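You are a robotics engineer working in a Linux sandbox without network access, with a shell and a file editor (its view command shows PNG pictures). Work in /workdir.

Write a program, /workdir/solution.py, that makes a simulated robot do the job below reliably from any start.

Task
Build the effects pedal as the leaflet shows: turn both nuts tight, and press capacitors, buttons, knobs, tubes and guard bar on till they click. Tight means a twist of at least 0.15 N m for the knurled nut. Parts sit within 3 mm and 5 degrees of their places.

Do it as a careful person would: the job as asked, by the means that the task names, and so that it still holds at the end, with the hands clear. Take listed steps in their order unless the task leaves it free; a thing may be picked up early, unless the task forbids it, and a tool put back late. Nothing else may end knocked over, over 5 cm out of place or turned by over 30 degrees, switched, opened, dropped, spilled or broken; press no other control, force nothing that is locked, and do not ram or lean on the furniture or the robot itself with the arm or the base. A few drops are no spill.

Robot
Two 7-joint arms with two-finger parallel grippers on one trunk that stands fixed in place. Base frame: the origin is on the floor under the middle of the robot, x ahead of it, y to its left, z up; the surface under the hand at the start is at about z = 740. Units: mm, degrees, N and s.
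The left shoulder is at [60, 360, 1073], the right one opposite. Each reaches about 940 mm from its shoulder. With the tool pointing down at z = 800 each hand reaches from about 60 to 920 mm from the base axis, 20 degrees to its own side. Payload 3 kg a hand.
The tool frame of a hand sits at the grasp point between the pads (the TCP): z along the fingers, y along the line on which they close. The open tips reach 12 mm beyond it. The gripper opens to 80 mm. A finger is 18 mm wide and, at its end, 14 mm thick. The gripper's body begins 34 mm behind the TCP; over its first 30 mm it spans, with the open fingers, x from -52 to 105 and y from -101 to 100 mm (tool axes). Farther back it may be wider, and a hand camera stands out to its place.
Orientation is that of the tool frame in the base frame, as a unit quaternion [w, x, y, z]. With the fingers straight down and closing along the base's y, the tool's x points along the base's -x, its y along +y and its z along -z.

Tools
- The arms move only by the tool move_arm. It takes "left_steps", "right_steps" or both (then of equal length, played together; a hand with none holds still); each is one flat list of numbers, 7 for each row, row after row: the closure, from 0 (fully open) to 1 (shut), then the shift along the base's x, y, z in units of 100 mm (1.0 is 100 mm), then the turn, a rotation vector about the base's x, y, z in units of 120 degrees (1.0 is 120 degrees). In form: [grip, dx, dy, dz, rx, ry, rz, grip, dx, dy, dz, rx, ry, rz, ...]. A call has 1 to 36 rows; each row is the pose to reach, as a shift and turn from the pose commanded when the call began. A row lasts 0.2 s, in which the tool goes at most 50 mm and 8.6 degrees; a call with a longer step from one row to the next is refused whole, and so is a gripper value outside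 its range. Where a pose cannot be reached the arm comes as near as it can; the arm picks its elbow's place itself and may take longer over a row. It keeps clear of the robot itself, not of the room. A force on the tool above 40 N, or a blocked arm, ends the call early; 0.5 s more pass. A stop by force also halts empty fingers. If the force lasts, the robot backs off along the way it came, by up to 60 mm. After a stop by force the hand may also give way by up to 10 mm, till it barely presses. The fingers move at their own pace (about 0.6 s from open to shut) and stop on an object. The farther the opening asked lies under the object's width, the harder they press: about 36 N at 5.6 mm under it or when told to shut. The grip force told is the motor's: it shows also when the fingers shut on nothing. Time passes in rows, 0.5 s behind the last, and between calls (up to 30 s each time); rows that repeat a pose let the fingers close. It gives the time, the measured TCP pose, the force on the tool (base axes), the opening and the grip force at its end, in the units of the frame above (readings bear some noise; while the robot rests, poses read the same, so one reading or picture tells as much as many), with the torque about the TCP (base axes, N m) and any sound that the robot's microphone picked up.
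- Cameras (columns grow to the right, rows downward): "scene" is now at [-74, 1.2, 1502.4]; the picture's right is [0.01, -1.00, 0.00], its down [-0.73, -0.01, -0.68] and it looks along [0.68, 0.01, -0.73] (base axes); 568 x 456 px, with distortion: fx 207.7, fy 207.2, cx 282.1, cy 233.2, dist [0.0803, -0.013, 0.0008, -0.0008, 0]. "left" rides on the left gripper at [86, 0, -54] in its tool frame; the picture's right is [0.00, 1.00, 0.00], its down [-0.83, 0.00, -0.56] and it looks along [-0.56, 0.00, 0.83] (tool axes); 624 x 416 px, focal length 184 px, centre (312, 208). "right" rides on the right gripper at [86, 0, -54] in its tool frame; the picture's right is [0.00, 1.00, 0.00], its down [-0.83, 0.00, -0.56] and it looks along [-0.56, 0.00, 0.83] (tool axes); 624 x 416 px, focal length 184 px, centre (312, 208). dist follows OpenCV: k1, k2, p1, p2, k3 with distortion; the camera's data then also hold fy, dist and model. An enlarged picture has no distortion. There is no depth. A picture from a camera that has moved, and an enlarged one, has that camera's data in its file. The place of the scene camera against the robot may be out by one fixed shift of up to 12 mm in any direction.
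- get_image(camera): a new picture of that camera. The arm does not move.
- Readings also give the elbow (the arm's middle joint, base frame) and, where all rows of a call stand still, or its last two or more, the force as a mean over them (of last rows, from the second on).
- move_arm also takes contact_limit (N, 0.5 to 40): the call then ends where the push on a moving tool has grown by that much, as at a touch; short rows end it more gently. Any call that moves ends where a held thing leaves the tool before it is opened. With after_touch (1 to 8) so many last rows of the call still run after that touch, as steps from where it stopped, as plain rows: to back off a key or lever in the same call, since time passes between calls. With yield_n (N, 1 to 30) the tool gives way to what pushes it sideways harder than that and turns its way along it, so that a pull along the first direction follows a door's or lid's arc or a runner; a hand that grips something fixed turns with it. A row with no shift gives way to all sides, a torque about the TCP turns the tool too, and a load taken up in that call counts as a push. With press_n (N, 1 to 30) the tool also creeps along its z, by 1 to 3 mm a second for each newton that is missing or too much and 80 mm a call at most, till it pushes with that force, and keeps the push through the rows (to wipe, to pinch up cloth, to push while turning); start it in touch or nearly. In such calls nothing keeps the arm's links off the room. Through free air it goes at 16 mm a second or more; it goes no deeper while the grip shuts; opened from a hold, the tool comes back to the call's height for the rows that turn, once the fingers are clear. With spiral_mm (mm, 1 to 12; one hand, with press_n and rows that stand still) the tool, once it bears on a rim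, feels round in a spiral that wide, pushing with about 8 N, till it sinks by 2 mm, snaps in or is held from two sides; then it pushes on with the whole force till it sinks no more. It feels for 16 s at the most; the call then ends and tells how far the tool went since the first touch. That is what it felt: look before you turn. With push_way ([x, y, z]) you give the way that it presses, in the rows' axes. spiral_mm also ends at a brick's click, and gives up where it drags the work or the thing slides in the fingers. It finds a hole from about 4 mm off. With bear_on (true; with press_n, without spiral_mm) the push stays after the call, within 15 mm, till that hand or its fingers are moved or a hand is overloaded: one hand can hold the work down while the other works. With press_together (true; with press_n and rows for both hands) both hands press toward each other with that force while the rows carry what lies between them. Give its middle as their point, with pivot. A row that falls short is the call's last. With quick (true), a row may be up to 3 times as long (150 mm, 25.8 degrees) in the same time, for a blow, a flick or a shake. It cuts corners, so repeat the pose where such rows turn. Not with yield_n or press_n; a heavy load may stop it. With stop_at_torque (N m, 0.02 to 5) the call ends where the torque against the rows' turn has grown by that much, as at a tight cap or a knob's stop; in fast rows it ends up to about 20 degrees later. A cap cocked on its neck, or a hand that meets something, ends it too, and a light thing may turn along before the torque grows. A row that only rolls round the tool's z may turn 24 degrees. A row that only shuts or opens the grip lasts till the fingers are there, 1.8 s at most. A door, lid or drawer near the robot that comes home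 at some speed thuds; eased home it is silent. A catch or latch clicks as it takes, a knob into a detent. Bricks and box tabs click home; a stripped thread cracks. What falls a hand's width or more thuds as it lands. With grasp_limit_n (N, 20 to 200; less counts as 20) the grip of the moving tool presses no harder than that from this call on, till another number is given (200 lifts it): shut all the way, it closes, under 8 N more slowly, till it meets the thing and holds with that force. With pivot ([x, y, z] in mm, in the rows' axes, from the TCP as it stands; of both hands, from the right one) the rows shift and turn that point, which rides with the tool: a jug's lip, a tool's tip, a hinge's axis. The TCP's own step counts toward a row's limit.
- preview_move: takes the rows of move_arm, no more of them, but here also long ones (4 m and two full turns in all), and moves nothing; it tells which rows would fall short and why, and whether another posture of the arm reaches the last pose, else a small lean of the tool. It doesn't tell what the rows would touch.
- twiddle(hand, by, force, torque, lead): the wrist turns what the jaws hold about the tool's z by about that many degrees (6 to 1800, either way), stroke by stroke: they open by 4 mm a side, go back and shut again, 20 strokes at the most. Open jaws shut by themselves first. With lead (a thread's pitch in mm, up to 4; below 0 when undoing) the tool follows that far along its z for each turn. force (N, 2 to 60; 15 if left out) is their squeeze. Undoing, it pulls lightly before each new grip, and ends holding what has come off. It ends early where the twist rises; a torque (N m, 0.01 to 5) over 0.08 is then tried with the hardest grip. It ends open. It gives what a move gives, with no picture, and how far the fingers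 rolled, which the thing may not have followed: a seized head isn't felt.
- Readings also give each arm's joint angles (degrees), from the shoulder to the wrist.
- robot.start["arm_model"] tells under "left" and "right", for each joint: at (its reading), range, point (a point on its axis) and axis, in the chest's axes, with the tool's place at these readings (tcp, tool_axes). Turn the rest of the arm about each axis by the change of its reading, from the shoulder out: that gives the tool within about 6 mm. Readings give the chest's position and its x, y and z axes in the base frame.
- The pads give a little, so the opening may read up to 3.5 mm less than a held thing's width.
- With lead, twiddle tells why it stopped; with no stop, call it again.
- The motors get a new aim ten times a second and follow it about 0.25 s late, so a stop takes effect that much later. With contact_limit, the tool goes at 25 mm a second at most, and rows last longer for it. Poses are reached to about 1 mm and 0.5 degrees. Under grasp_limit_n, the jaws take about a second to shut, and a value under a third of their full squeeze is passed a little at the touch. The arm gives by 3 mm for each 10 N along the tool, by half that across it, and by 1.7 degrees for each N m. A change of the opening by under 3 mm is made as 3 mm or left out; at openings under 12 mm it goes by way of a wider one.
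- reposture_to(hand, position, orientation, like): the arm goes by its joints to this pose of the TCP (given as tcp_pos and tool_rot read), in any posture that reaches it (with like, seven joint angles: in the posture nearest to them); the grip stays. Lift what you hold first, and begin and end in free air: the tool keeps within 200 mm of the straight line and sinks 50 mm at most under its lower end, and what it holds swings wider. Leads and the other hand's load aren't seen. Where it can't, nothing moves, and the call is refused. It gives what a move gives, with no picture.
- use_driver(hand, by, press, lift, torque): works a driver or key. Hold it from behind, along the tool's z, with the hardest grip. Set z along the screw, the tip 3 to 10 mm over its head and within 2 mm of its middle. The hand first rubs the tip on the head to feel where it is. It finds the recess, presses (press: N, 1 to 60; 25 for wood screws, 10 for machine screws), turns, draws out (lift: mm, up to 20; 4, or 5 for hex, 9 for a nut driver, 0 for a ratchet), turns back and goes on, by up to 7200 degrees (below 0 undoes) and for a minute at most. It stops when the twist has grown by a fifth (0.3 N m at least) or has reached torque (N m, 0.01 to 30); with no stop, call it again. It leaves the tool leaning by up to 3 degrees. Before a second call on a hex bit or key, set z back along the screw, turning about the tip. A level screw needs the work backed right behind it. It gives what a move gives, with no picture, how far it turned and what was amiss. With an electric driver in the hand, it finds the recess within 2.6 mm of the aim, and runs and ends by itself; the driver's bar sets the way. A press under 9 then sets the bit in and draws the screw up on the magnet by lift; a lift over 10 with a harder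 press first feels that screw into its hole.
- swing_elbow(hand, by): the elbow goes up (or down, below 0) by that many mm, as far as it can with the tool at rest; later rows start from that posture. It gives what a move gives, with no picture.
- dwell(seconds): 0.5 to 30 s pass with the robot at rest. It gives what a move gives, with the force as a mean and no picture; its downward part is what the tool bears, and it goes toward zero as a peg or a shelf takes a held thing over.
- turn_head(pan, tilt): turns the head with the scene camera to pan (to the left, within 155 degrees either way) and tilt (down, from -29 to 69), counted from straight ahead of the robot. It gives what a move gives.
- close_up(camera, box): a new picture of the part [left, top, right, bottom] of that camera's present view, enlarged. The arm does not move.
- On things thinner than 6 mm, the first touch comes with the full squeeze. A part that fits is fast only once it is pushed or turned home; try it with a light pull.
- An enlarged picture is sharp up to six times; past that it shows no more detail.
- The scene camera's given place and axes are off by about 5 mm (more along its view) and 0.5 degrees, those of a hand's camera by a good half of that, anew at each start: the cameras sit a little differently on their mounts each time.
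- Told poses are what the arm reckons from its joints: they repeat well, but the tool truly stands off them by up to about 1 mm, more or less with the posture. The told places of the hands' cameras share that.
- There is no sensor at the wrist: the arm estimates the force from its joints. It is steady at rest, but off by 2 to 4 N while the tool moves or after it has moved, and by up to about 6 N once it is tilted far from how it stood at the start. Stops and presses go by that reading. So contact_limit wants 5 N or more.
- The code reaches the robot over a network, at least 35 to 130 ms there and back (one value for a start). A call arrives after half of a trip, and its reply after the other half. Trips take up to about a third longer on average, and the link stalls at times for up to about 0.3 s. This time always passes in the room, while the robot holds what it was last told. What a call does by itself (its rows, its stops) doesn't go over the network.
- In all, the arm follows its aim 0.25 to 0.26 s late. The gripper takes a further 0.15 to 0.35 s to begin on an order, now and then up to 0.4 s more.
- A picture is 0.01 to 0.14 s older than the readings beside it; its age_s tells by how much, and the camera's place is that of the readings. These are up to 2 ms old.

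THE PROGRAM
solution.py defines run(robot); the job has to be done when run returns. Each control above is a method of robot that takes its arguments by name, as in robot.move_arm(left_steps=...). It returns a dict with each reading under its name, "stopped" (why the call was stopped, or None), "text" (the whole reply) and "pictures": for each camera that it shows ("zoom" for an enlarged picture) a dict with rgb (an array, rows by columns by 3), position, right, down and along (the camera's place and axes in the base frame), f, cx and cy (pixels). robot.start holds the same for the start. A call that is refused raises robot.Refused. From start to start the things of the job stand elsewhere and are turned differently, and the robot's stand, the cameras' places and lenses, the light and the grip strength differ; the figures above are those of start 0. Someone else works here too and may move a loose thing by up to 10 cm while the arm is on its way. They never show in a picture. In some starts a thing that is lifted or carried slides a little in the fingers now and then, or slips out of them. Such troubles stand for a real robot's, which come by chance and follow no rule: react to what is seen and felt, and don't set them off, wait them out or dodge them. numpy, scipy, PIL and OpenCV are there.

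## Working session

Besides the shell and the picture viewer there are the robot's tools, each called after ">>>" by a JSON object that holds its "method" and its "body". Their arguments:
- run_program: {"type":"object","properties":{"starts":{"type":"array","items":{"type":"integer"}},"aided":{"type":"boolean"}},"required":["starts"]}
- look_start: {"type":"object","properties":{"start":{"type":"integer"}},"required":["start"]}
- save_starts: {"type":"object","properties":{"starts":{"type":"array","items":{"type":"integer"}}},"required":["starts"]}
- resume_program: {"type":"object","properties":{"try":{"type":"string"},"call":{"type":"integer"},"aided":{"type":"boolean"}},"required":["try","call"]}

Start 0 reads:
t: 0.0
left_tcp_pos: [582.2, 158.8, 993.6]
left_tool_rot: [0.0, -0.001, 1.0, 0.0]
left_contact_force: [0.0, 0.0, 0.0]
left_moment: [0.0, 0.0, 0.0]
left_width: 80.0
left_grip_force: 0.0
left_joint angles: [17.8, 7.1, 3.4, 121.6, -0.6, 51.4, 21.5]
left_elbow: [173.1, 319.0, 1376.0]
right_tcp_pos: [494.6, -289.6, 1077.3]
right_tool_rot: [0.0, 0.0, 1.0, 0.0]
right_contact_force: [0.0, 0.0, 0.0]
right_moment: [0.0, 0.0, 0.0]
right_width: 80.0
right_grip_force: 0.1
right_joint angles: [4.2, -18.9, 4.7, 137.9, 1.8, 60.9, 7.8]
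right_elbow: [35.0, -354.8, 1399.0]
chest position: [-0.0, -0.1, 1072.8]
chest axes: [[1.0, 0.0004, 0.0], [-0.0004, 1.0, 0.0], [0.0, 0.0, 1.0]]
head pan, tilt: [0.8, 47.3]
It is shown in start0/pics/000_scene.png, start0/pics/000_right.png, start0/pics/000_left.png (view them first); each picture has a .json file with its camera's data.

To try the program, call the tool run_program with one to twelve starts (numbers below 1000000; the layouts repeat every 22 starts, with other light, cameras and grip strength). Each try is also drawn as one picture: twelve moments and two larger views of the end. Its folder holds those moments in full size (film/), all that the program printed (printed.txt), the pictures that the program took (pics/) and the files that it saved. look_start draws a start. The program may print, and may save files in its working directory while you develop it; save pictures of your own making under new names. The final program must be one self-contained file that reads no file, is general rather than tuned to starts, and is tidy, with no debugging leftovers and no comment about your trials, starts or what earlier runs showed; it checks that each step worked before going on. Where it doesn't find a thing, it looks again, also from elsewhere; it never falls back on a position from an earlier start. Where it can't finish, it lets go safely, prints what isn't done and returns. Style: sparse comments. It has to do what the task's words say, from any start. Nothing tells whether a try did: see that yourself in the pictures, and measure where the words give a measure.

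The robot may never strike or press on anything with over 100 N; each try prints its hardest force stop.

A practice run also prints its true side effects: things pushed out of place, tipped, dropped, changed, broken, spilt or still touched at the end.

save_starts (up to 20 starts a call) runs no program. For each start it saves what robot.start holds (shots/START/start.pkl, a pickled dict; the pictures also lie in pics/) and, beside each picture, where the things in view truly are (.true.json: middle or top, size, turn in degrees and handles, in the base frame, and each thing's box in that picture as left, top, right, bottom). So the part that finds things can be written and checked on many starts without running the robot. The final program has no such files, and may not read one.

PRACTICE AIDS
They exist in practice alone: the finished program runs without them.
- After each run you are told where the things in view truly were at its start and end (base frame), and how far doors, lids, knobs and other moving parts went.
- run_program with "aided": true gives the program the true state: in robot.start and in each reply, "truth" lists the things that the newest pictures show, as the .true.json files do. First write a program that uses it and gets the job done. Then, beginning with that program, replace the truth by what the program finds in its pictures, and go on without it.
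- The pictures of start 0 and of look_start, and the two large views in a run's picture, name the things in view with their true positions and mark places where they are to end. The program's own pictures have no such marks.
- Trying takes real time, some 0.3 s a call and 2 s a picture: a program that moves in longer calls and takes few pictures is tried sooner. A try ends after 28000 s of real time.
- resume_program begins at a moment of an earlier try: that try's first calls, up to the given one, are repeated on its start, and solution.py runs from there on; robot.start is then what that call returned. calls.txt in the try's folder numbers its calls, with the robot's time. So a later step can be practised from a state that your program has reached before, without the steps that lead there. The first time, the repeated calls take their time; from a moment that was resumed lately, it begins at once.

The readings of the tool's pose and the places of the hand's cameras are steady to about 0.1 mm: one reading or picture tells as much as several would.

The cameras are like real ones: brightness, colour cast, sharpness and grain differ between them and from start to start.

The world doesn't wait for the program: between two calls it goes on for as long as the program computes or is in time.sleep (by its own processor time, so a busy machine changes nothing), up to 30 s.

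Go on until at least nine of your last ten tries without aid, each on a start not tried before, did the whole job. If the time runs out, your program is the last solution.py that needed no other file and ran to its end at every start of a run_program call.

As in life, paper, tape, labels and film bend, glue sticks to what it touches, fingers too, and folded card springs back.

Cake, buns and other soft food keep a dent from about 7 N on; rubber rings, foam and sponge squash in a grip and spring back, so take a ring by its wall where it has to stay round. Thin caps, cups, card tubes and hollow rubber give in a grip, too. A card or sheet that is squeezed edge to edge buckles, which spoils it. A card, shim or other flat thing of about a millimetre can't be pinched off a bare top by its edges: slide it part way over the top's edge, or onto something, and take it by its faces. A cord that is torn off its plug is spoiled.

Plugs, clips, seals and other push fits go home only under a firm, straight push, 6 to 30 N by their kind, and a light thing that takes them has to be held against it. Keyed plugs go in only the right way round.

```bash
cd /workdir; ls -laR . | head -100; nproc; free -g; python3 -V
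```

```text
.:
total 16
drwxr-xr-x  4 agent agent 4096 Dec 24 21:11 .
drwxr-xr-x 22 root  root  4096 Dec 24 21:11 ..
drwxr-xr-x  2 agent agent 4096 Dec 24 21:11 pics
drwxr-xr-x  3 agent agent 4096 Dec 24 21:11 start0

./pics:
total 8
drwxr-xr-x 2 agent agent 4096 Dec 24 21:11 .
drwxr-xr-x 4 agent agent 4096 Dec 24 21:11 ..

./start0:
total 12
drwxr-xr-x 3 agent agent 4096 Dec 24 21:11 .
drwxr-xr-x 4 agent agent 4096 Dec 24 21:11 ..
drwxr-xr-x 2 agent agent 4096 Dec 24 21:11 pics

./start0/pics:
total 1156
drwxr-xr-x 2 agent agent   4096 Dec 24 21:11 .
drwxr-xr-x 3 agent agent   4096 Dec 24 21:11 ..
-rw-r--r-- 1 agent agent    189 Jan  1  1970 000_left.json
-rw-r--r-- 1 agent agent 427488 Jan  1  1970 000_left.png
-rw-r--r-- 1 agent agent    192 Jan  1  1970 000_right.json
-rw-r--r-- 1 agent agent 400819 Jan  1  1970 000_right.png
-rw-r--r-- 1 agent agent    272 Jan  1  1970 000_scene.json
-rw-r--r-- 1 agent agent 328856 Jan  1  1970 000_scene.png
2
               total        used        free      shared  buff/cache   available
Mem:               3           0           3           0           0           3
Swap:              0           0           0
Python 3.13.15
```

View /workdir/start0/pics/000_scene.png

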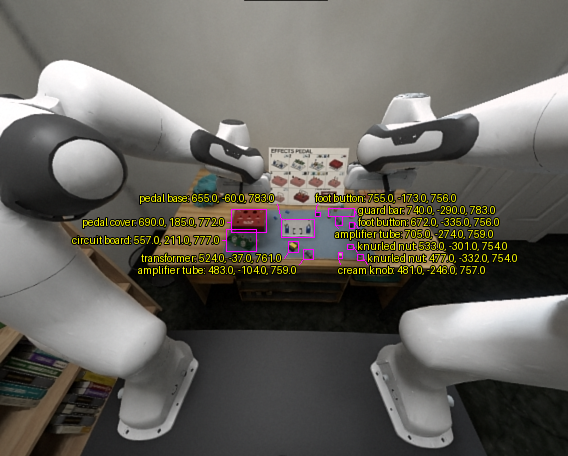

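View /workdir/start0/pics/000_right.png

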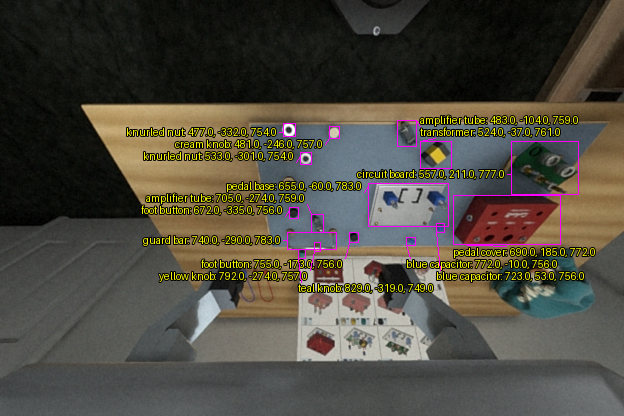

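View /workdir/start0/pics/000_left.png

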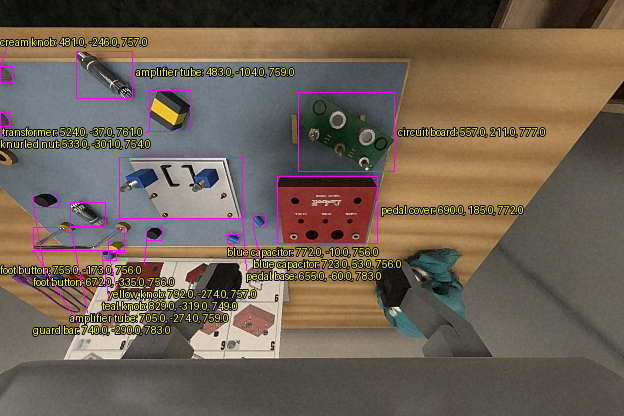

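>>> {"method": "save_starts", "body": {"starts": [0,1,2,3,4,5,6,7,8,9,10,11,12,13,14,15,16,17,18,19]}}

```text
shots/0: start.pkl, pics/000_scene.true.json, pics/000_right.true.json, pics/000_left.true.json
shots/1: start.pkl, pics/000_scene.true.json, pics/000_right.true.json, pics/000_left.true.json
shots/2: start.pkl, pics/000_scene.true.json, pics/000_right.true.json, pics/000_left.true.json
shots/3: start.pkl, pics/000_scene.true.json, pics/000_right.true.json, pics/000_left.true.json
shots/4: start.pkl, pics/000_scene.true.json, pics/000_right.true.json, pics/000_left.true.json
shots/5: start.pkl, pics/000_scene.true.json, pics/000_right.true.json, pics/000_left.true.json
shots/6: start.pkl, pics/000_scene.true.json, pics/000_right.true.json, pics/000_left.true.json
shots/7: start.pkl, pics/000_scene.true.json, pics/000_right.true.json, pics/000_left.true.json
shots/8: start.pkl, pics/000_scene.true.json, pics/000_right.true.json, pics/000_left.true.json
shots/9: start.pkl, pics/000_scene.true.json, pics/000_right.true.json, pics/000_left.true.json
shots/10: start.pkl, pics/000_scene.true.json, pics/000_right.true.json, pics/000_left.true.json
shots/11: start.pkl, pics/000_scene.true.json, pics/000_right.true.json, pics/000_left.true.json
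shots/12: start.pkl, pics/000_scene.true.json, pics/000_right.true.json, pics/000_left.true.json
shots/13: start.pkl, pics/000_scene.true.json, pics/000_right.true.json, pics/000_left.true.json
shots/14: start.pkl, pics/000_scene.true.json, pics/000_right.true.json, pics/000_left.true.json
shots/15: start.pkl, pics/000_scene.true.json, pics/000_right.true.json, pics/000_left.true.json
shots/16: start.pkl, pics/000_scene.true.json, pics/000_right.true.json, pics/000_left.true.json
shots/17: start.pkl, pics/000_scene.true.json, pics/000_right.true.json, pics/000_left.true.json
shots/18: start.pkl, pics/000_scene.true.json, pics/000_right.true.json, pics/000_left.true.json
shots/19: start.pkl, pics/000_scene.true.json, pics/000_right.true.json, pics/000_left.true.json
```

```bash
cd /workdir; cat start0/pics/*.json; ls -R shots | head -40; pip list 2>/dev/null
```

```text
{"position": [495.7, 158.3, 1048.6], "right": [0.0006, 1.0, 0.0003], "down": [0.828, -0.0007, 0.5608], "along": [0.5608, -0.0, -0.828], "f": 184.2, "cx": 312.0, "cy": 208.0, "age_s": 0.046}{"position": [408.9, -289.6, 1131.1], "right": [0.0009, 1.0, 0.0002], "down": [0.8271, -0.0009, 0.562], "along": [0.562, -0.0003, -0.8271], "f": 184.2, "cx": 312.0, "cy": 208.0, "age_s": 0.04}{"position": [-74.0, 1.2, 1502.4], "right": [0.0137, -0.9999, 0.0], "down": [-0.7347, -0.0101, -0.6784], "along": [0.6783, 0.0093, -0.7347], "f": 207.7, "cx": 282.1, "cy": 233.2, "fy": 207.2, "dist": [0.0803, -0.013, 0.0008, -0.0008, 0], "model": "radial", "age_s": 0.044}shots:
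0
1
10
11
12
13
14
15
16
17
18
19
2
3
4
5
6
7
8
9

shots/0:
pics
start.pkl

shots/0/pics:
000_left.json
000_left.png
000_left.true.json
000_right.json
000_right.png
000_right.true.json
000_scene.json
000_scene.png
000_scene.true.json

shots/1:
pics
start.pkl
```

>>> {"method": "save_starts", "body": {"starts": [20,21]}}

```text
shots/20: start.pkl, pics/000_scene.true.json, pics/000_right.true.json, pics/000_left.true.json
shots/21: start.pkl, pics/000_scene.true.json, pics/000_right.true.json, pics/000_left.true.json
```

```bash
cd /workdir; cat > truth.py <<'E'
import json,glob,pickle,numpy as np
def things(s):
    out=[]
    for c in ['right','left','scene']:
        for t in json.load(open(f'/workdir/shots/{s}/pics/000_{c}.true.json'))['things']:
            if not any(o['name']==t['name'] and o['centre']==t['centre'] for o in out): out.append(t)
    return out
if __name__=='__main__':
  for s in range(22):
    d=pickle.load(open(f'shots/{s}/start.pkl','rb'))
    print('--',s,d['left_tcp_pos'],d['right_tcp_pos'],d['chest position'],d['head pan, tilt'])
    print('   '+'; '.join(f"{t['name'].split()[-1] if 'knob' not in t['name'] else t['name'].split()[0]} {[int(x) for x in t['centre']]} y{t['yaw']:.0f} t{t['tilt']}" for t in sorted(things(s),key=lambda t:t['name'])))
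E
python3 truth.py
cat > solution.py <<'E'
import numpy as np
from PIL import Image
def run(robot):
    r = robot.close_up(camera="scene", box=[260,140,356,212])
    print(r["text"])
    print({k:(v if k!='rgb' else v.shape) for k,v in r["pictures"]["zoom"].items()})
    r = robot.close_up(camera="scene", box=[220,195,380,275])
    print({k:(v if k!='rgb' else v.shape) for k,v in r["pictures"]["zoom"].items()})
    r = robot.close_up(camera="right", box=[290,250,460,365])
    print({k:(v if k!='rgb' else v.shape) for k,v in r["pictures"]["zoom"].items()})
    r = robot.close_up(camera="right", box=[360,170,464,240])
    print({k:(v if k!='rgb' else v.shape) for k,v in r["pictures"]["zoom"].items()})
    r = robot.close_up(camera="left", box=[290,85,400,175])
    r = robot.close_up(camera="left", box=[270,170,390,255])
    r = robot.close_up(camera="left", box=[115,150,245,225])
    r = robot.close_up(camera="left", box=[70,45,200,135])
    r = robot.close_up(camera="left", box=[20,185,170,270])
    r = robot.close_up(camera="right", box=[270,115,370,185])
    r = robot.close_up(camera="right", box=[270,195,370,265])
E
```

```text
-- 0 [582.2, 158.8, 993.6] [494.6, -289.6, 1077.3] [-0.0, -0.1, 1072.8] [0.8, 47.3]
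   tube [483, -104, 759] y-49 t92; tube [705, -274, 759] y110 t92; capacitor [772, -10, 756] y145 t90; capacitor [723, 53, 756] y123 t90; board [557, 211, 777] y63 t5; cream [481, -246, 757] y-93 t0; button [755, -173, 756] y64 t0; button [672, -335, 756] y96 t0; bar [740, -290, 783] y-90 t0; nut [533, -301, 754] y96 t0; nut [477, -332, 754] y-31 t0; base [655, -60, 783] y-90 t0; cover [690, 185, 772] y-90 t0; teal [829, -319, 749] y-103 t86; transformer [524, -37, 761] y139 t0; yellow [792, -274, 757] y-60 t0
-- 1 [593.9, 349.6, 992.2] [515.7, -196.0, 1006.5] [0.1, -0.0, 1073.0] [5.1, 50.4]
   tube [511, 81, 759] y-154 t92; tube [741, -114, 759] y153 t92; capacitor [417, -181, 756] y68 t90; capacitor [441, 296, 756] y77 t90; board [500, 285, 778] y-90 t0; cream [707, 85, 757] y130 t0; button [398, -57, 751] y-92 t90; button [717, -59, 756] y-133 t0; bar [690, -190, 783] y-90 t0; nut [477, -161, 754] y165 t0; nut [484, -70, 754] y-158 t0; base [605, 40, 783] y-90 t0; cover [632, 333, 772] y-7 t0; teal [627, -62, 757] y-177 t0; transformer [507, 155, 761] y94 t0; yellow [627, -204, 757] y-153 t0
-- 2 [541.2, 142.5, 1093.5] [425.6, -322.5, 1097.1] [-0.2, 0.1, 1073.0] [-4.1, 49.1]
   tube [456, -29, 759] y-164 t92; tube [705, -62, 759] y136 t92; capacitor [643, -300, 756] y-68 t90; capacitor [730, 77, 756] y22 t90; board [470, 158, 777] y146 t6; cream [735, -142, 757] y66 t0; button [444, -123, 756] y-98 t0; button [404, -173, 752] y-9 t27; bar [690, -290, 783] y-90 t0; nut [569, -246, 754] y-115 t0; nut [575, -301, 754] y31 t0; base [605, -60, 783] y-90 t0; cover [640, 185, 772] y-90 t0; teal [659, -178, 757] y74 t0; transformer [602, 65, 761] y-80 t0; yellow [436, -256, 757] y78 t0
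-- 3 [492.8, 178.2, 1039.9] [563.6, -358.7, 1025.5] [-0.1, -0.1, 1072.8] [4.8, 51.1]
   tube [405, -310, 750] y-163 t92; tube [741, -72, 759] y37 t92; capacitor [429, -64, 756] y17 t90; capacitor [513, 5, 756] y-18 t90; board [483, 278, 774] y28 t8; cream [394, -182, 749] y-93 t90; button [453, -164, 756] y-82 t0; button [595, -123, 756] y-28 t0; bar [690, -190, 783] y-90 t0; nut [472, -3, 754] y162 t0; nut [694, 11, 754] y-173 t0; base [605, 40, 783] y-90 t0; cover [654, 310, 772] y-80 t0; teal [730, -236, 757] y-109 t0; transformer [527, -116, 761] y-136 t0; yellow [424, -107, 757] y-168 t0
-- 4 [508.4, 102.0, 1031.8] [489.5, -416.7, 1030.4] [0.1, 0.0, 1073.0] [-3.2, 49.5]
   tube [422, -130, 759] y82 t92; tube [486, -134, 759] y19 t92; capacitor [422, -326, 756] y-51 t89; capacitor [435, -182, 756] y-94 t90; board [466, 191, 775] y130 t4; cream [430, -265, 757] y-33 t0; button [511, -248, 756] y-157 t0; button [630, -313, 756] y33 t0; bar [690, -290, 783] y-90 t0; nut [731, -70, 754] y-23 t0; nut [605, -236, 754] y-30 t0; base [605, -60, 783] y-90 t0; cover [643, 223, 772] y26 t0; teal [528, -173, 757] y83 t0; transformer [681, -186, 761] y62 t0; yellow [520, -45, 757] y82 t0
-- 5 [635.8, 186.4, 998.3] [530.5, -195.5, 1042.2] [-0.0, 0.1, 1073.0] [-1.0, 44.9]
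   tube [581, -121, 759] y-93 t92; tube [683, -174, 759] y-43 t92; capacitor [550, 26, 756] y-59 t90; capacitor [579, 135, 756] y-45 t90; board [600, 235, 778] y-90 t0; cream [625, -202, 757] y141 t0; button [835, -65, 756] y-71 t0; button [525, -80, 756] y-178 t0; bar [790, -240, 783] y-90 t0; nut [686, 123, 754] y-165 t0; nut [592, -75, 754] y-61 t0; base [705, -10, 783] y-90 t0; cover [740, 235, 772] y-90 t0; teal [816, 52, 757] y-85 t0; transformer [767, -130, 761] y-2 t0; yellow [755, -262, 757] y-70 t0
-- 6 [507.8, 204.5, 1080.2] [511.0, -177.4, 1049.7] [-0.1, -0.1, 1073.0] [2.2, 47.6]
   tube [483, -131, 759] y-91 t92; tube [786, -132, 759] y122 t92; capacitor [456, 140, 747] y-180 t90; capacitor [627, 117, 756] y21 t90; board [563, 265, 777] y-75 t5; cream [504, -29, 757] y-89 t0; button [754, 43, 756] y-65 t0; button [788, -201, 756] y151 t0; bar [740, -240, 783] y-90 t0; nut [623, 153, 754] y77 t0; nut [672, -120, 754] y92 t0; base [655, -10, 783] y-90 t0; cover [743, 211, 772] y-90 t0; teal [538, 38, 757] y-127 t0; transformer [468, 242, 761] y-53 t0; yellow [443, -76, 749] y-94 t90
-- 7 [653.7, 218.5, 1046.3] [575.2, -290.4, 1071.8] [0.1, -0.2, 1073.0] [2.1, 47.3]
   tube [668, -254, 759] y-110 t92; tube [799, -277, 759] y-1 t92; capacitor [762, -76, 756] y156 t90; capacitor [566, 75, 756] y6 t90; board [550, 235, 778] y-90 t0; cream [442, -185, 749] y79 t90; button [488, 130, 756] y-64 t0; button [507, -142, 756] y54 t0; bar [740, -240, 783] y-90 t0; nut [475, -62, 754] y114 t0; nut [596, -203, 754] y37 t0; base [655, -10, 783] y-90 t0; cover [701, 272, 772] y138 t0; teal [518, -10, 757] y45 t0; transformer [593, -156, 761] y175 t0; yellow [445, -348, 749] y-73 t86
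-- 8 [509.6, 136.7, 1038.1] [554.0, -355.0, 1048.6] [0.1, 0.0, 1073.0] [3.0, 49.0]
   tube [638, -108, 759] y60 t92; tube [489, 59, 759] y-124 t92; capacitor [404, -278, 750] y175 t0; capacitor [518, 102, 756] y105 t90; board [461, 322, 775] y150 t11; cream [745, -233, 757] y112 t0; button [482, -210, 756] y123 t0; button [728, -75, 756] y-35 t0; bar [690, -190, 783] y-90 t0; nut [431, -192, 754] y155 t0; nut [500, -78, 754] y-112 t0; base [605, 40, 783] y-90 t0; cover [640, 285, 772] y-90 t0; teal [431, 65, 757] y102 t0; transformer [539, 162, 761] y90 t0; yellow [607, -149, 757] y-173 t0
-- 9 [511.5, 170.4, 1046.4] [527.2, -170.2, 1041.0] [-0.0, -0.0, 1073.0] [3.3, 55.6]
   tube [549, -77, 759] y86 t92; tube [278, -296, 759] y84 t92; capacitor [563, 70, 756] y-12 t90; capacitor [275, 28, 756] y0 t90; board [293, 268, 770] y76 t0; cream [584, -12, 757] y124 t0; button [283, -179, 756] y-66 t0; button [338, -91, 756] y-107 t0; bar [540, -240, 783] y-90 t0; nut [277, -90, 754] y145 t0; nut [390, -239, 754] y-49 t0; base [455, -10, 783] y-90 t0; cover [496, 283, 772] y-138 t0; teal [506, -137, 757] y-159 t0; transformer [421, 137, 761] y-68 t0; yellow [269, -22, 757] y43 t0
-- 10 [554.5, 266.1, 1041.8] [539.4, -203.4, 1015.4] [0.1, 0.1, 1073.0] [4.1, 44.8]
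   tube [580, -22, 759] y110 t92; tube [659, -150, 759] y-170 t92; capacitor [658, 90, 756] y-4 t90; capacitor [892, -90, 756] y-31 t90; board [606, 185, 770] y-63 t0; cream [863, 155, 757] y161 t0; button [627, -41, 756] y35 t0; button [622, 72, 756] y-178 t0; bar [840, -140, 783] y-90 t0; nut [729, -54, 754] y161 t0; nut [567, 51, 754] y19 t0; base [755, 90, 783] y-90 t0; cover [822, 339, 772] y-176 t0; teal [546, -109, 749] y-75 t86; transformer [756, 224, 761] y-105 t0; yellow [809, -102, 757] y172 t0
-- 11 [479.5, 68.5, 997.3] [410.1, -337.8, 1067.3] [-0.1, 0.1, 1072.9] [2.0, 48.1]
   tube [744, -206, 759] y25 t92; tube [602, -61, 759] y-66 t92; capacitor [581, -152, 756] y104 t90; capacitor [503, -318, 747] y-178 t90; board [593, 115, 777] y98 t5; cream [811, -197, 757] y-118 t0; button [803, 85, 756] y13 t0; button [543, -166, 756] y-67 t0; bar [790, -290, 783] y-90 t0; nut [576, -289, 754] y35 t0; nut [530, -270, 754] y18 t0; base [705, -60, 783] y-90 t0; cover [742, 209, 772] y22 t0; teal [609, -7, 757] y-118 t0; transformer [501, -65, 758] y110 t38; yellow [753, -317, 757] y-133 t0
-- 12 [578.1, 175.1, 1053.3] [495.0, -325.6, 1014.2] [-0.0, 0.0, 1073.3] [2.8, 44.3]
   tube [812, -136, 759] y143 t92; tube [589, -221, 759] y21 t92; capacitor [870, -260, 756] y-6 t90; capacitor [662, -117, 756] y-92 t90; board [625, 224, 770] y-173 t0; cream [668, -169, 757] y-12 t0; button [821, 108, 756] y156 t0; button [807, -211, 756] y-161 t0; bar [840, -240, 783] y-90 t0; nut [605, 114, 754] y-94 t0; nut [753, -265, 754] y62 t0; base [755, -10, 783] y-90 t0; cover [790, 235, 772] y-90 t0; teal [685, 119, 757] y11 t0; transformer [621, -67, 761] y-3 t0; yellow [597, -260, 757] y-91 t0
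-- 13 [559.1, 223.4, 1064.7] [595.4, -356.4, 1074.7] [0.1, 0.0, 1072.9] [7.3, 47.8]
   tube [785, -124, 759] y-136 t92; tube [862, -57, 759] y-58 t92; capacitor [753, 109, 756] y93 t90; capacitor [588, -96, 756] y-33 t90; board [654, 142, 770] y-170 t0; cream [551, -160, 749] y86 t86; button [569, -3, 756] y-128 t0; button [756, -235, 756] y153 t0; bar [840, -240, 783] y-90 t0; nut [876, -299, 754] y174 t0; nut [888, -135, 754] y-127 t0; base [755, -10, 783] y-90 t0; cover [786, 276, 772] y170 t0; teal [645, -128, 757] y-164 t0; transformer [681, -207, 761] y-1 t0; yellow [711, -257, 757] y-146 t0
-- 14 [530.0, 206.7, 1051.1] [486.7, -220.5, 1024.4] [0.2, -0.0, 1072.8] [-6.2, 50.7]
   tube [591, -241, 759] y3 t92; tube [498, -247, 759] y88 t92; capacitor [557, 128, 756] y40 t90; capacitor [639, -190, 756] y91 t90; board [500, 235, 778] y-90 t0; cream [731, -226, 757] y178 t0; button [428, -43, 756] y3 t0; button [703, -8, 756] y-161 t0; bar [690, -240, 783] y-90 t0; nut [457, 120, 754] y-40 t0; nut [704, -94, 754] y100 t0; base [605, -10, 783] y-90 t0; cover [640, 235, 772] y-90 t0; teal [732, 129, 757] y-60 t0; transformer [426, 60, 761] y135 t0; yellow [416, -233, 757] y-129 t0
-- 15 [560.5, 115.1, 990.4] [492.7, -223.8, 1009.6] [0.1, 0.0, 1073.0] [1.9, 46.2]
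   tube [523, 39, 759] y158 t92; tube [563, -78, 759] y-129 t92; capacitor [504, -268, 747] y-79 t90; capacitor [825, -261, 756] y-128 t90; board [564, 164, 776] y88 t12; cream [574, -32, 757] y130 t0; button [617, 9, 756] y-103 t0; button [600, -204, 756] y-81 t0; bar [790, -240, 783] y-90 t0; nut [645, 117, 754] y54 t0; nut [545, -275, 754] y69 t0; base [705, -10, 783] y-90 t0; cover [744, 260, 772] y83 t0; teal [516, -77, 757] y137 t0; transformer [584, -156, 761] y165 t0; yellow [609, -292, 757] y-113 t0
-- 16 [527.9, 246.9, 1089.1] [517.1, -182.6, 1088.7] [-0.0, -0.0, 1072.9] [5.2, 45.7]
   tube [518, -129, 759] y-29 t92; tube [590, -13, 759] y-127 t92; capacitor [839, -88, 756] y39 t90; capacitor [813, -33, 756] y-149 t90; board [600, 285, 778] y-90 t0; cream [530, -191, 757] y8 t0; button [598, -60, 756] y147 t0; button [822, 37, 756] y65 t0; bar [790, -190, 783] y-90 t0; nut [582, -148, 754] y-102 t0; nut [517, 115, 754] y79 t0; base [705, 40, 783] y-90 t0; cover [744, 319, 772] y139 t0; teal [694, -148, 757] y-180 t0; transformer [566, 164, 761] y81 t0; yellow [749, -165, 757] y-84 t0
-- 17 [614.4, 296.3, 1062.8] [499.8, -187.3, 1041.4] [-0.1, 0.1, 1072.9] [7.5, 47.5]
   tube [596, -67, 759] y151 t92; tube [714, -181, 759] y90 t92; capacitor [527, 157, 756] y-24 t90; capacitor [594, -191, 756] y-89 t90; board [561, 268, 776] y-35 t5; cream [738, -109, 757] y172 t0; button [797, -32, 756] y155 t0; button [685, -125, 756] y92 t0; bar [790, -190, 783] y-90 t0; nut [508, -103, 751] y173 t32; nut [819, -84, 754] y-105 t0; base [705, 40, 783] y-90 t0; cover [750, 271, 772] y43 t0; teal [521, -161, 757] y-53 t0; transformer [607, 49, 761] y121 t0; yellow [547, -7, 757] y-73 t0
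-- 18 [617.9, 174.9, 1011.3] [509.5, -232.5, 999.1] [-0.0, -0.1, 1073.0] [-0.4, 45.4]
   tube [623, -38, 759] y168 t92; tube [600, -92, 759] y167 t92; capacitor [547, -179, 747] y165 t90; capacitor [619, -165, 756] y80 t90; board [655, 117, 770] y4 t0; cream [764, -180, 757] y167 t0; button [793, -220, 756] y-166 t0; button [696, -188, 756] y77 t0; bar [840, -240, 783] y-90 t0; nut [577, -267, 754] y-92 t0; nut [775, -124, 754] y26 t0; base [755, -10, 783] y-90 t0; cover [833, 261, 772] y97 t0; teal [843, -149, 757] y-120 t0; transformer [552, 262, 757] y80 t29; yellow [791, -280, 757] y-94 t0
-- 19 [451.5, 293.2, 1001.6] [546.2, -194.7, 1045.8] [-0.1, -0.1, 1073.1] [10.8, 46.8]
   tube [565, -3, 759] y-154 t92; tube [662, -121, 759] y51 t92; capacitor [831, 155, 756] y-58 t90; capacitor [585, 211, 756] y-62 t90; board [539, 346, 774] y-118 t7; cream [833, -80, 757] y119 t0; button [516, 38, 756] y35 t0; button [833, -1, 756] y-57 t0; bar [790, -140, 783] y-90 t0; nut [666, -57, 754] y-108 t0; nut [809, 95, 754] y-157 t0; base [705, 90, 783] y-90 t0; cover [744, 312, 772] y-14 t0; teal [831, -155, 757] y4 t0; transformer [522, -175, 761] y69 t0; yellow [614, -133, 757] y105 t0
-- 20 [527.7, 200.8, 1073.7] [520.9, -224.2, 1032.5] [0.2, -0.1, 1072.9] [8.0, 46.8]
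   tube [636, -46, 759] y98 t92; tube [487, 67, 759] y-164 t92; capacitor [781, -134, 756] y-28 t90; capacitor [689, -28, 756] y10 t90; board [529, 350, 777] y139 t7; cream [784, -199, 757] y66 t0; button [580, 199, 756] y72 t0; button [513, -123, 756] y89 t0; bar [740, -140, 783] y-90 t0; nut [488, -78, 754] y-40 t0; nut [785, -10, 754] y6 t0; base [655, 90, 783] y-90 t0; cover [690, 335, 772] y-90 t0; teal [560, 37, 757] y104 t0; transformer [758, 223, 761] y-165 t0; yellow [522, 23, 757] y-74 t0
-- 21 [597.6, 159.2, 998.7] [508.8, -394.2, 1051.1] [0.0, 0.3, 1073.0] [-8.9, 50.6]
   tube [581, -296, 759] y58 t92; tube [632, -229, 759] y52 t92; capacitor [751, -198, 756] y99 t90; capacitor [767, -344, 756] y-6 t90; board [543, 202, 776] y48 t5; cream [668, -232, 757] y8 t0; button [588, 68, 756] y66 t0; button [626, -189, 756] y0 t0; bar [740, -290, 783] y-90 t0; nut [468, -330, 754] y130 t0; nut [478, -200, 754] y-143 t0; base [655, -60, 783] y-90 t0; cover [690, 185, 772] y-90 t0; teal [711, -165, 757] y-60 t0; transformer [773, 59, 761] y50 t0; yellow [552, -156, 757] y147 t0
```

>>> {"method": "run_program", "body": {"starts": [0]}}

```text
start 0: the program ran to its end; ended at 1 s after 11 calls; force stops 0; side effects: none; picture: runs/003_start0/film.png
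truly, at the start (base frame, mm): circuit board middle [557.0, 211.0, 777.0], turned 63.0 degrees; transformer middle [524.0, -37.0, 761.0], turned 139.0 degrees; pedal cover middle [690.0, 185.0, 772.0], turned -90.0 degrees; blue capacitor middle [772.0, -10.0, 756.0], turned 145.0 degrees; blue capacitor middle [723.0, 53.0, 756.0], turned 123.0 degrees; knurled nut middle [533.0, -301.0, 754.0], turned 96.0 degrees; knurled nut middle [477.0, -332.0, 754.0], turned -31.0 degrees; foot button middle [755.0, -173.0, 756.0], turned 64.0 degrees; foot button middle [672.0, -335.0, 756.0], turned 96.0 degrees; cream knob middle [481.0, -246.0, 757.0], turned -93.0 degrees; yellow knob middle [792.0, -274.0, 757.0], turned -60.0 degrees; teal knob middle [829.0, -319.0, 749.0], turned -103.0 degrees; amplifier tube middle [483.0, -104.0, 759.0], turned -49.0 degrees; amplifier tube middle [705.0, -274.0, 759.0], turned 110.0 degrees; guard bar middle [740.0, -290.0, 783.0], turned -90.0 degrees; pedal base middle [655.0, -60.0, 783.0], turned -90.0 degrees
truly, at the end (base frame, mm): circuit board middle [557.0, 211.0, 777.0], turned 63.0 degrees; transformer middle [524.0, -37.0, 761.0], turned 139.0 degrees; pedal cover middle [690.0, 185.0, 772.0], turned -90.0 degrees; blue capacitor middle [772.0, -10.0, 756.0], turned 145.0 degrees; blue capacitor middle [723.0, 53.0, 756.0], turned 123.0 degrees; knurled nut middle [533.0, -301.0, 754.0], turned 96.0 degrees; knurled nut middle [477.0, -332.0, 754.0], turned -31.0 degrees; foot button middle [755.0, -173.0, 756.0], turned 64.0 degrees; foot button middle [672.0, -335.0, 756.0], turned 96.0 degrees; cream knob middle [481.0, -246.0, 757.0], turned -93.0 degrees; yellow knob middle [792.0, -274.0, 757.0],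 turned -60.0 degrees; teal knob middle [829.0, -319.0, 749.0], turned -103.0 degrees; amplifier tube middle [483.0, -104.0, 759.0], turned -49.0 degrees; amplifier tube middle [705.0, -274.0, 759.0], turned 110.0 degrees; guard bar middle [740.0, -290.0, 783.0], turned -90.0 degrees; pedal base middle [655.0, -60.0, 783.0], turned -90.0 degrees
5.97 times; it has an f, cx and cy of its own
{'position': array([-7.4000e+01,  1.3000e+00,  1.5024e+03]), 'right': array([ 0.0134, -0.9999,  0.    ]), 'down': array([-0.7347, -0.0098, -0.6784]), 'along': array([ 0.6783,  0.0091, -0.7347]), 'f': 1239.1, 'cx': 131.4, 'cy': 563.8, 'age_s': 0.024, 'rgb': (453, 568, 3)}
{'position': array([-7.4000e+01,  1.2000e+00,  1.5024e+03]), 'right': array([ 0.0133, -0.9999,  0.    ]), 'down': array([-0.7347, -0.0098, -0.6784]), 'along': array([ 0.6783,  0.0091, -0.7347]), 'f': 746.6, 'cx': 221.5, 'cy': 220.1, 'age_s': 0.047, 'rgb': (453, 568, 3)}
{'position': array([ 408.8, -289.8, 1131.1]), 'right': array([0.0012, 1.    , 0.    ]), 'down': array([ 0.8269, -0.001 ,  0.5623]), 'along': array([ 5.623e-01, -7.000e-04, -8.269e-01]), 'f': 666.2, 'cx': 84.1, 'cy': -151.9, 'age_s': 0.033, 'rgb': (416, 624, 3)}
{'position': array([ 408.8, -289.8, 1131.1]), 'right': array([1.2e-03, 1.0e+00, 1.0e-04]), 'down': array([ 0.827 , -0.001 ,  0.5622]), 'along': array([ 5.622e-01, -6.000e-04, -8.270e-01]), 'f': 1094.4, 'cx': -282.3, 'cy': 225.8, 'age_s': 0.023, 'rgb': (416, 624, 3)}
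```

```bash
cd /workdir; ls -R runs/003_start0; cat runs/003_start0/calls.txt
```

```text
runs/003_start0:
calls.txt
film
film.png
pics
printed.txt
solution.py

runs/003_start0/film:
00_0s.png
01_0s.png
02_0s.png
03_0s.png
04_0s.png
05_0s.png
06_1s.png
07_1s.png
08_1s.png
09_1s.png
10_1s.png
11_1s.png

runs/003_start0/pics:
000_left.json
000_left.png
000_right.json
000_right.png
000_scene.json
000_scene.png
001_zoom.json
001_zoom.png
002_zoom.json
002_zoom.png
003_zoom.json
003_zoom.png
004_zoom.json
004_zoom.png
005_zoom.json
005_zoom.png
006_zoom.json
006_zoom.png
007_zoom.json
007_zoom.png
008_zoom.json
008_zoom.png
009_zoom.json
009_zoom.png
010_zoom.json
010_zoom.png
011_zoom.json
011_zoom.png
1 0.1 s close_up
2 0.2 s close_up
3 0.3 s close_up
4 0.3 s close_up
5 0.5 s close_up
6 0.5 s close_up
7 0.6 s close_up
8 0.7 s close_up
9 0.8 s close_up
10 0.9 s close_up
11 1.0 s close_up
```

View /workdir/runs/003_start0/pics/001_zoom.png

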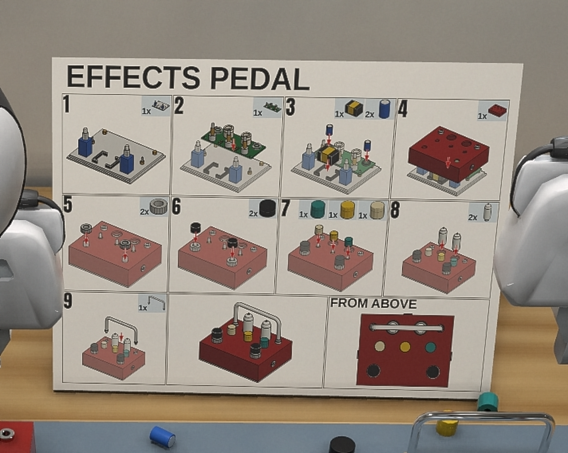

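View /workdir/runs/003_start0/pics/002_zoom.png

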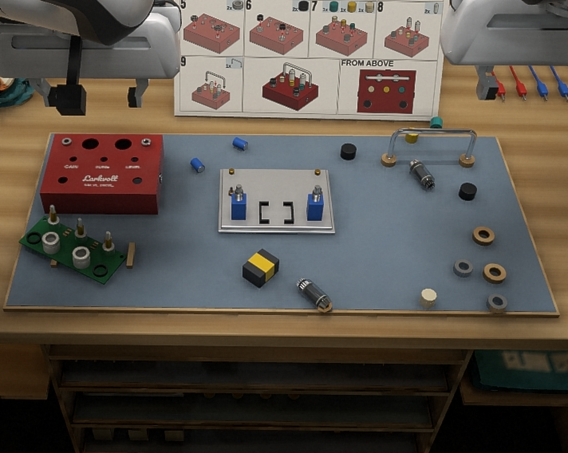

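View /workdir/runs/003_start0/film.png

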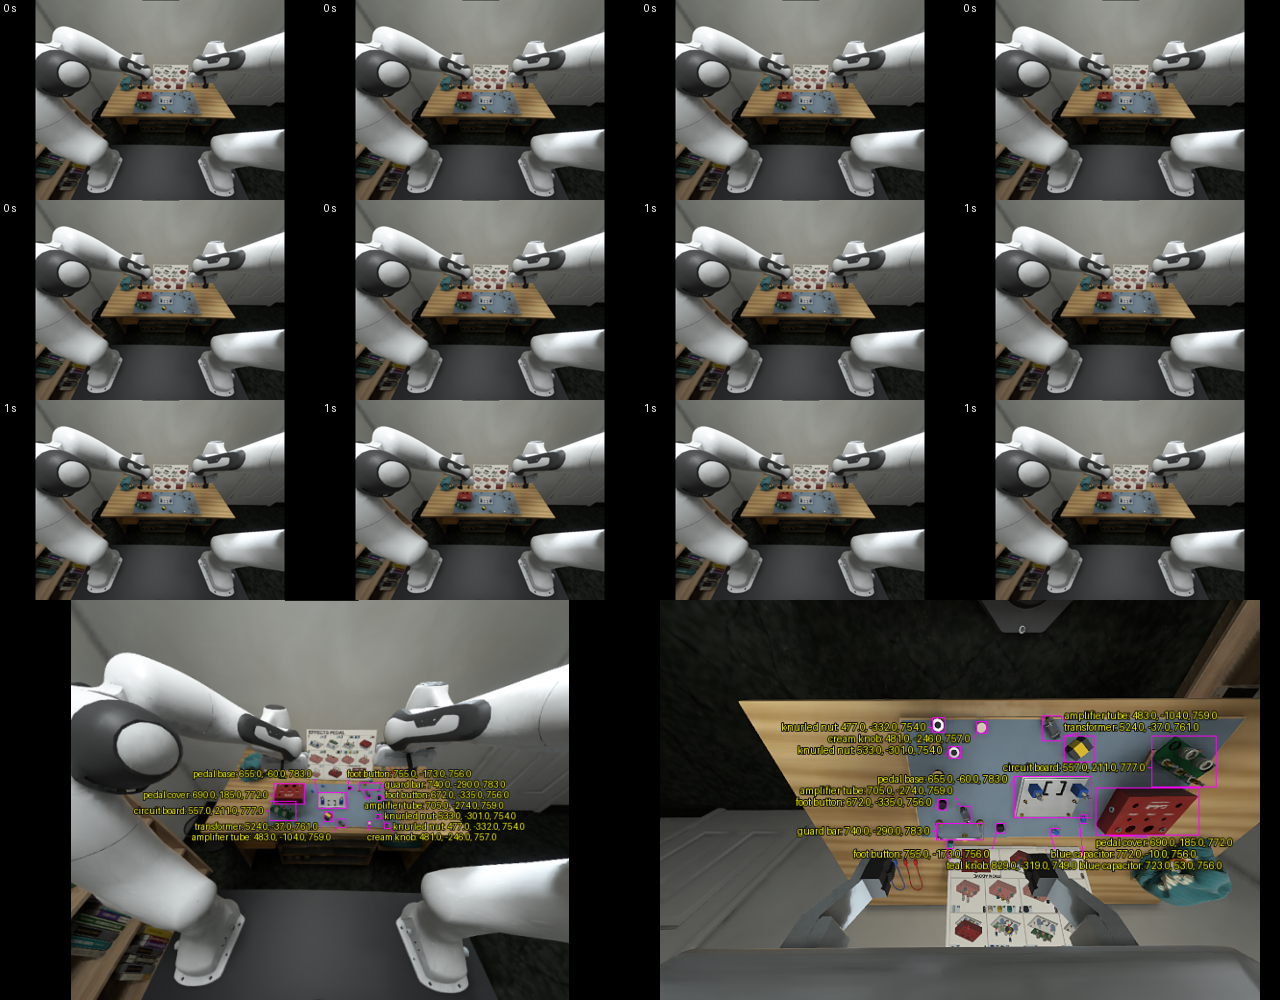

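```bash
cd /workdir; cat > mont.py <<'E'
import sys,cv2,numpy as np
def mont(files,out,cols=3,scale=1.0,label=True):
    ims=[cv2.imread(f) if isinstance(f,str) else f for f in files]
    ims=[cv2.resize(i,None,fx=scale,fy=scale,interpolation=cv2.INTER_AREA if scale<1 else cv2.INTER_CUBIC) for i in ims]
    h=max(i.shape[0] for i in ims);w=max(i.shape[1] for i in ims)
    rows=(len(ims)+cols-1)//cols
    M=np.zeros((rows*h,cols*w,3),np.uint8)
    for k,i in enumerate(ims):
        if i.ndim==2: i=cv2.cvtColor(i,cv2.COLOR_GRAY2BGR)
        if label and isinstance(files[k],str): cv2.putText(i,files[k].split('/')[-1][:-4],(3,14),0,0.5,(0,255,255),1)
        M[k//cols*h:k//cols*h+i.shape[0],k%cols*w:k%cols*w+i.shape[1]]=i
    cv2.imwrite(out,M)
if __name__=='__main__':
    mont(sys.argv[4:],sys.argv[1],int(sys.argv[2]),float(sys.argv[3]))
E
python3 mont.py /tmp/m.png 3 1 runs/003_start0/pics/0{03,04,05,06,07,08,09,10,11}_zoom.png
```

```text
(no output)
```

View /tmp/m.png

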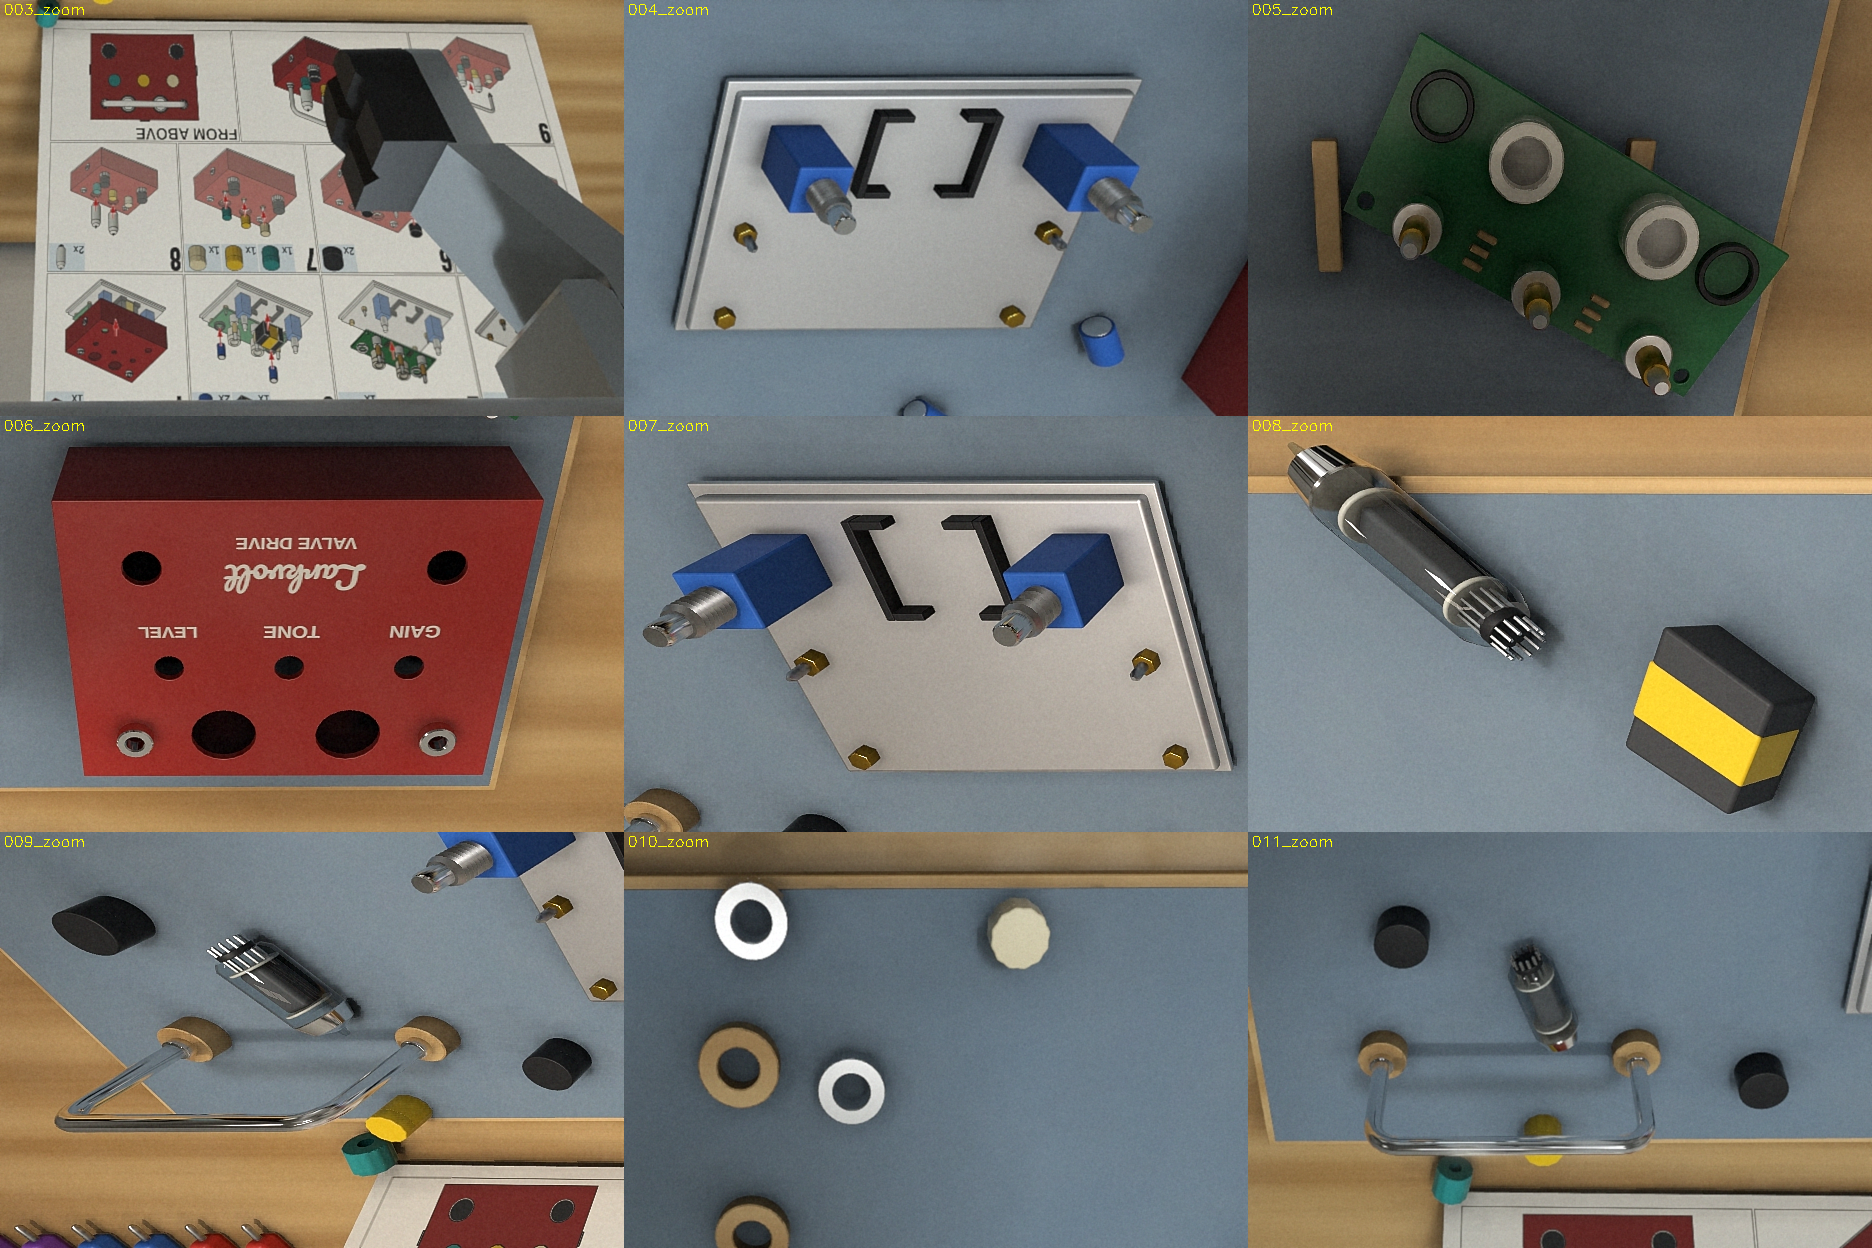

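```bash
cd /workdir; python3 - <<'E'
import cv2
from mont import mont
ims=[]
for s in range(22):
    i=cv2.imread(f'shots/{s}/pics/000_scene.png')
    h,w=i.shape[:2]
    c=i[130:330,150:430].copy()
    c=cv2.resize(c,None,fx=1.35,fy=1.35,interpolation=cv2.INTER_CUBIC)
    cv2.putText(c,str(s),(3,14),0,0.5,(0,255,255),1)
    ims.append(c)
mont(ims,'/tmp/m.png',5)
E
```

```text
(no output)
```

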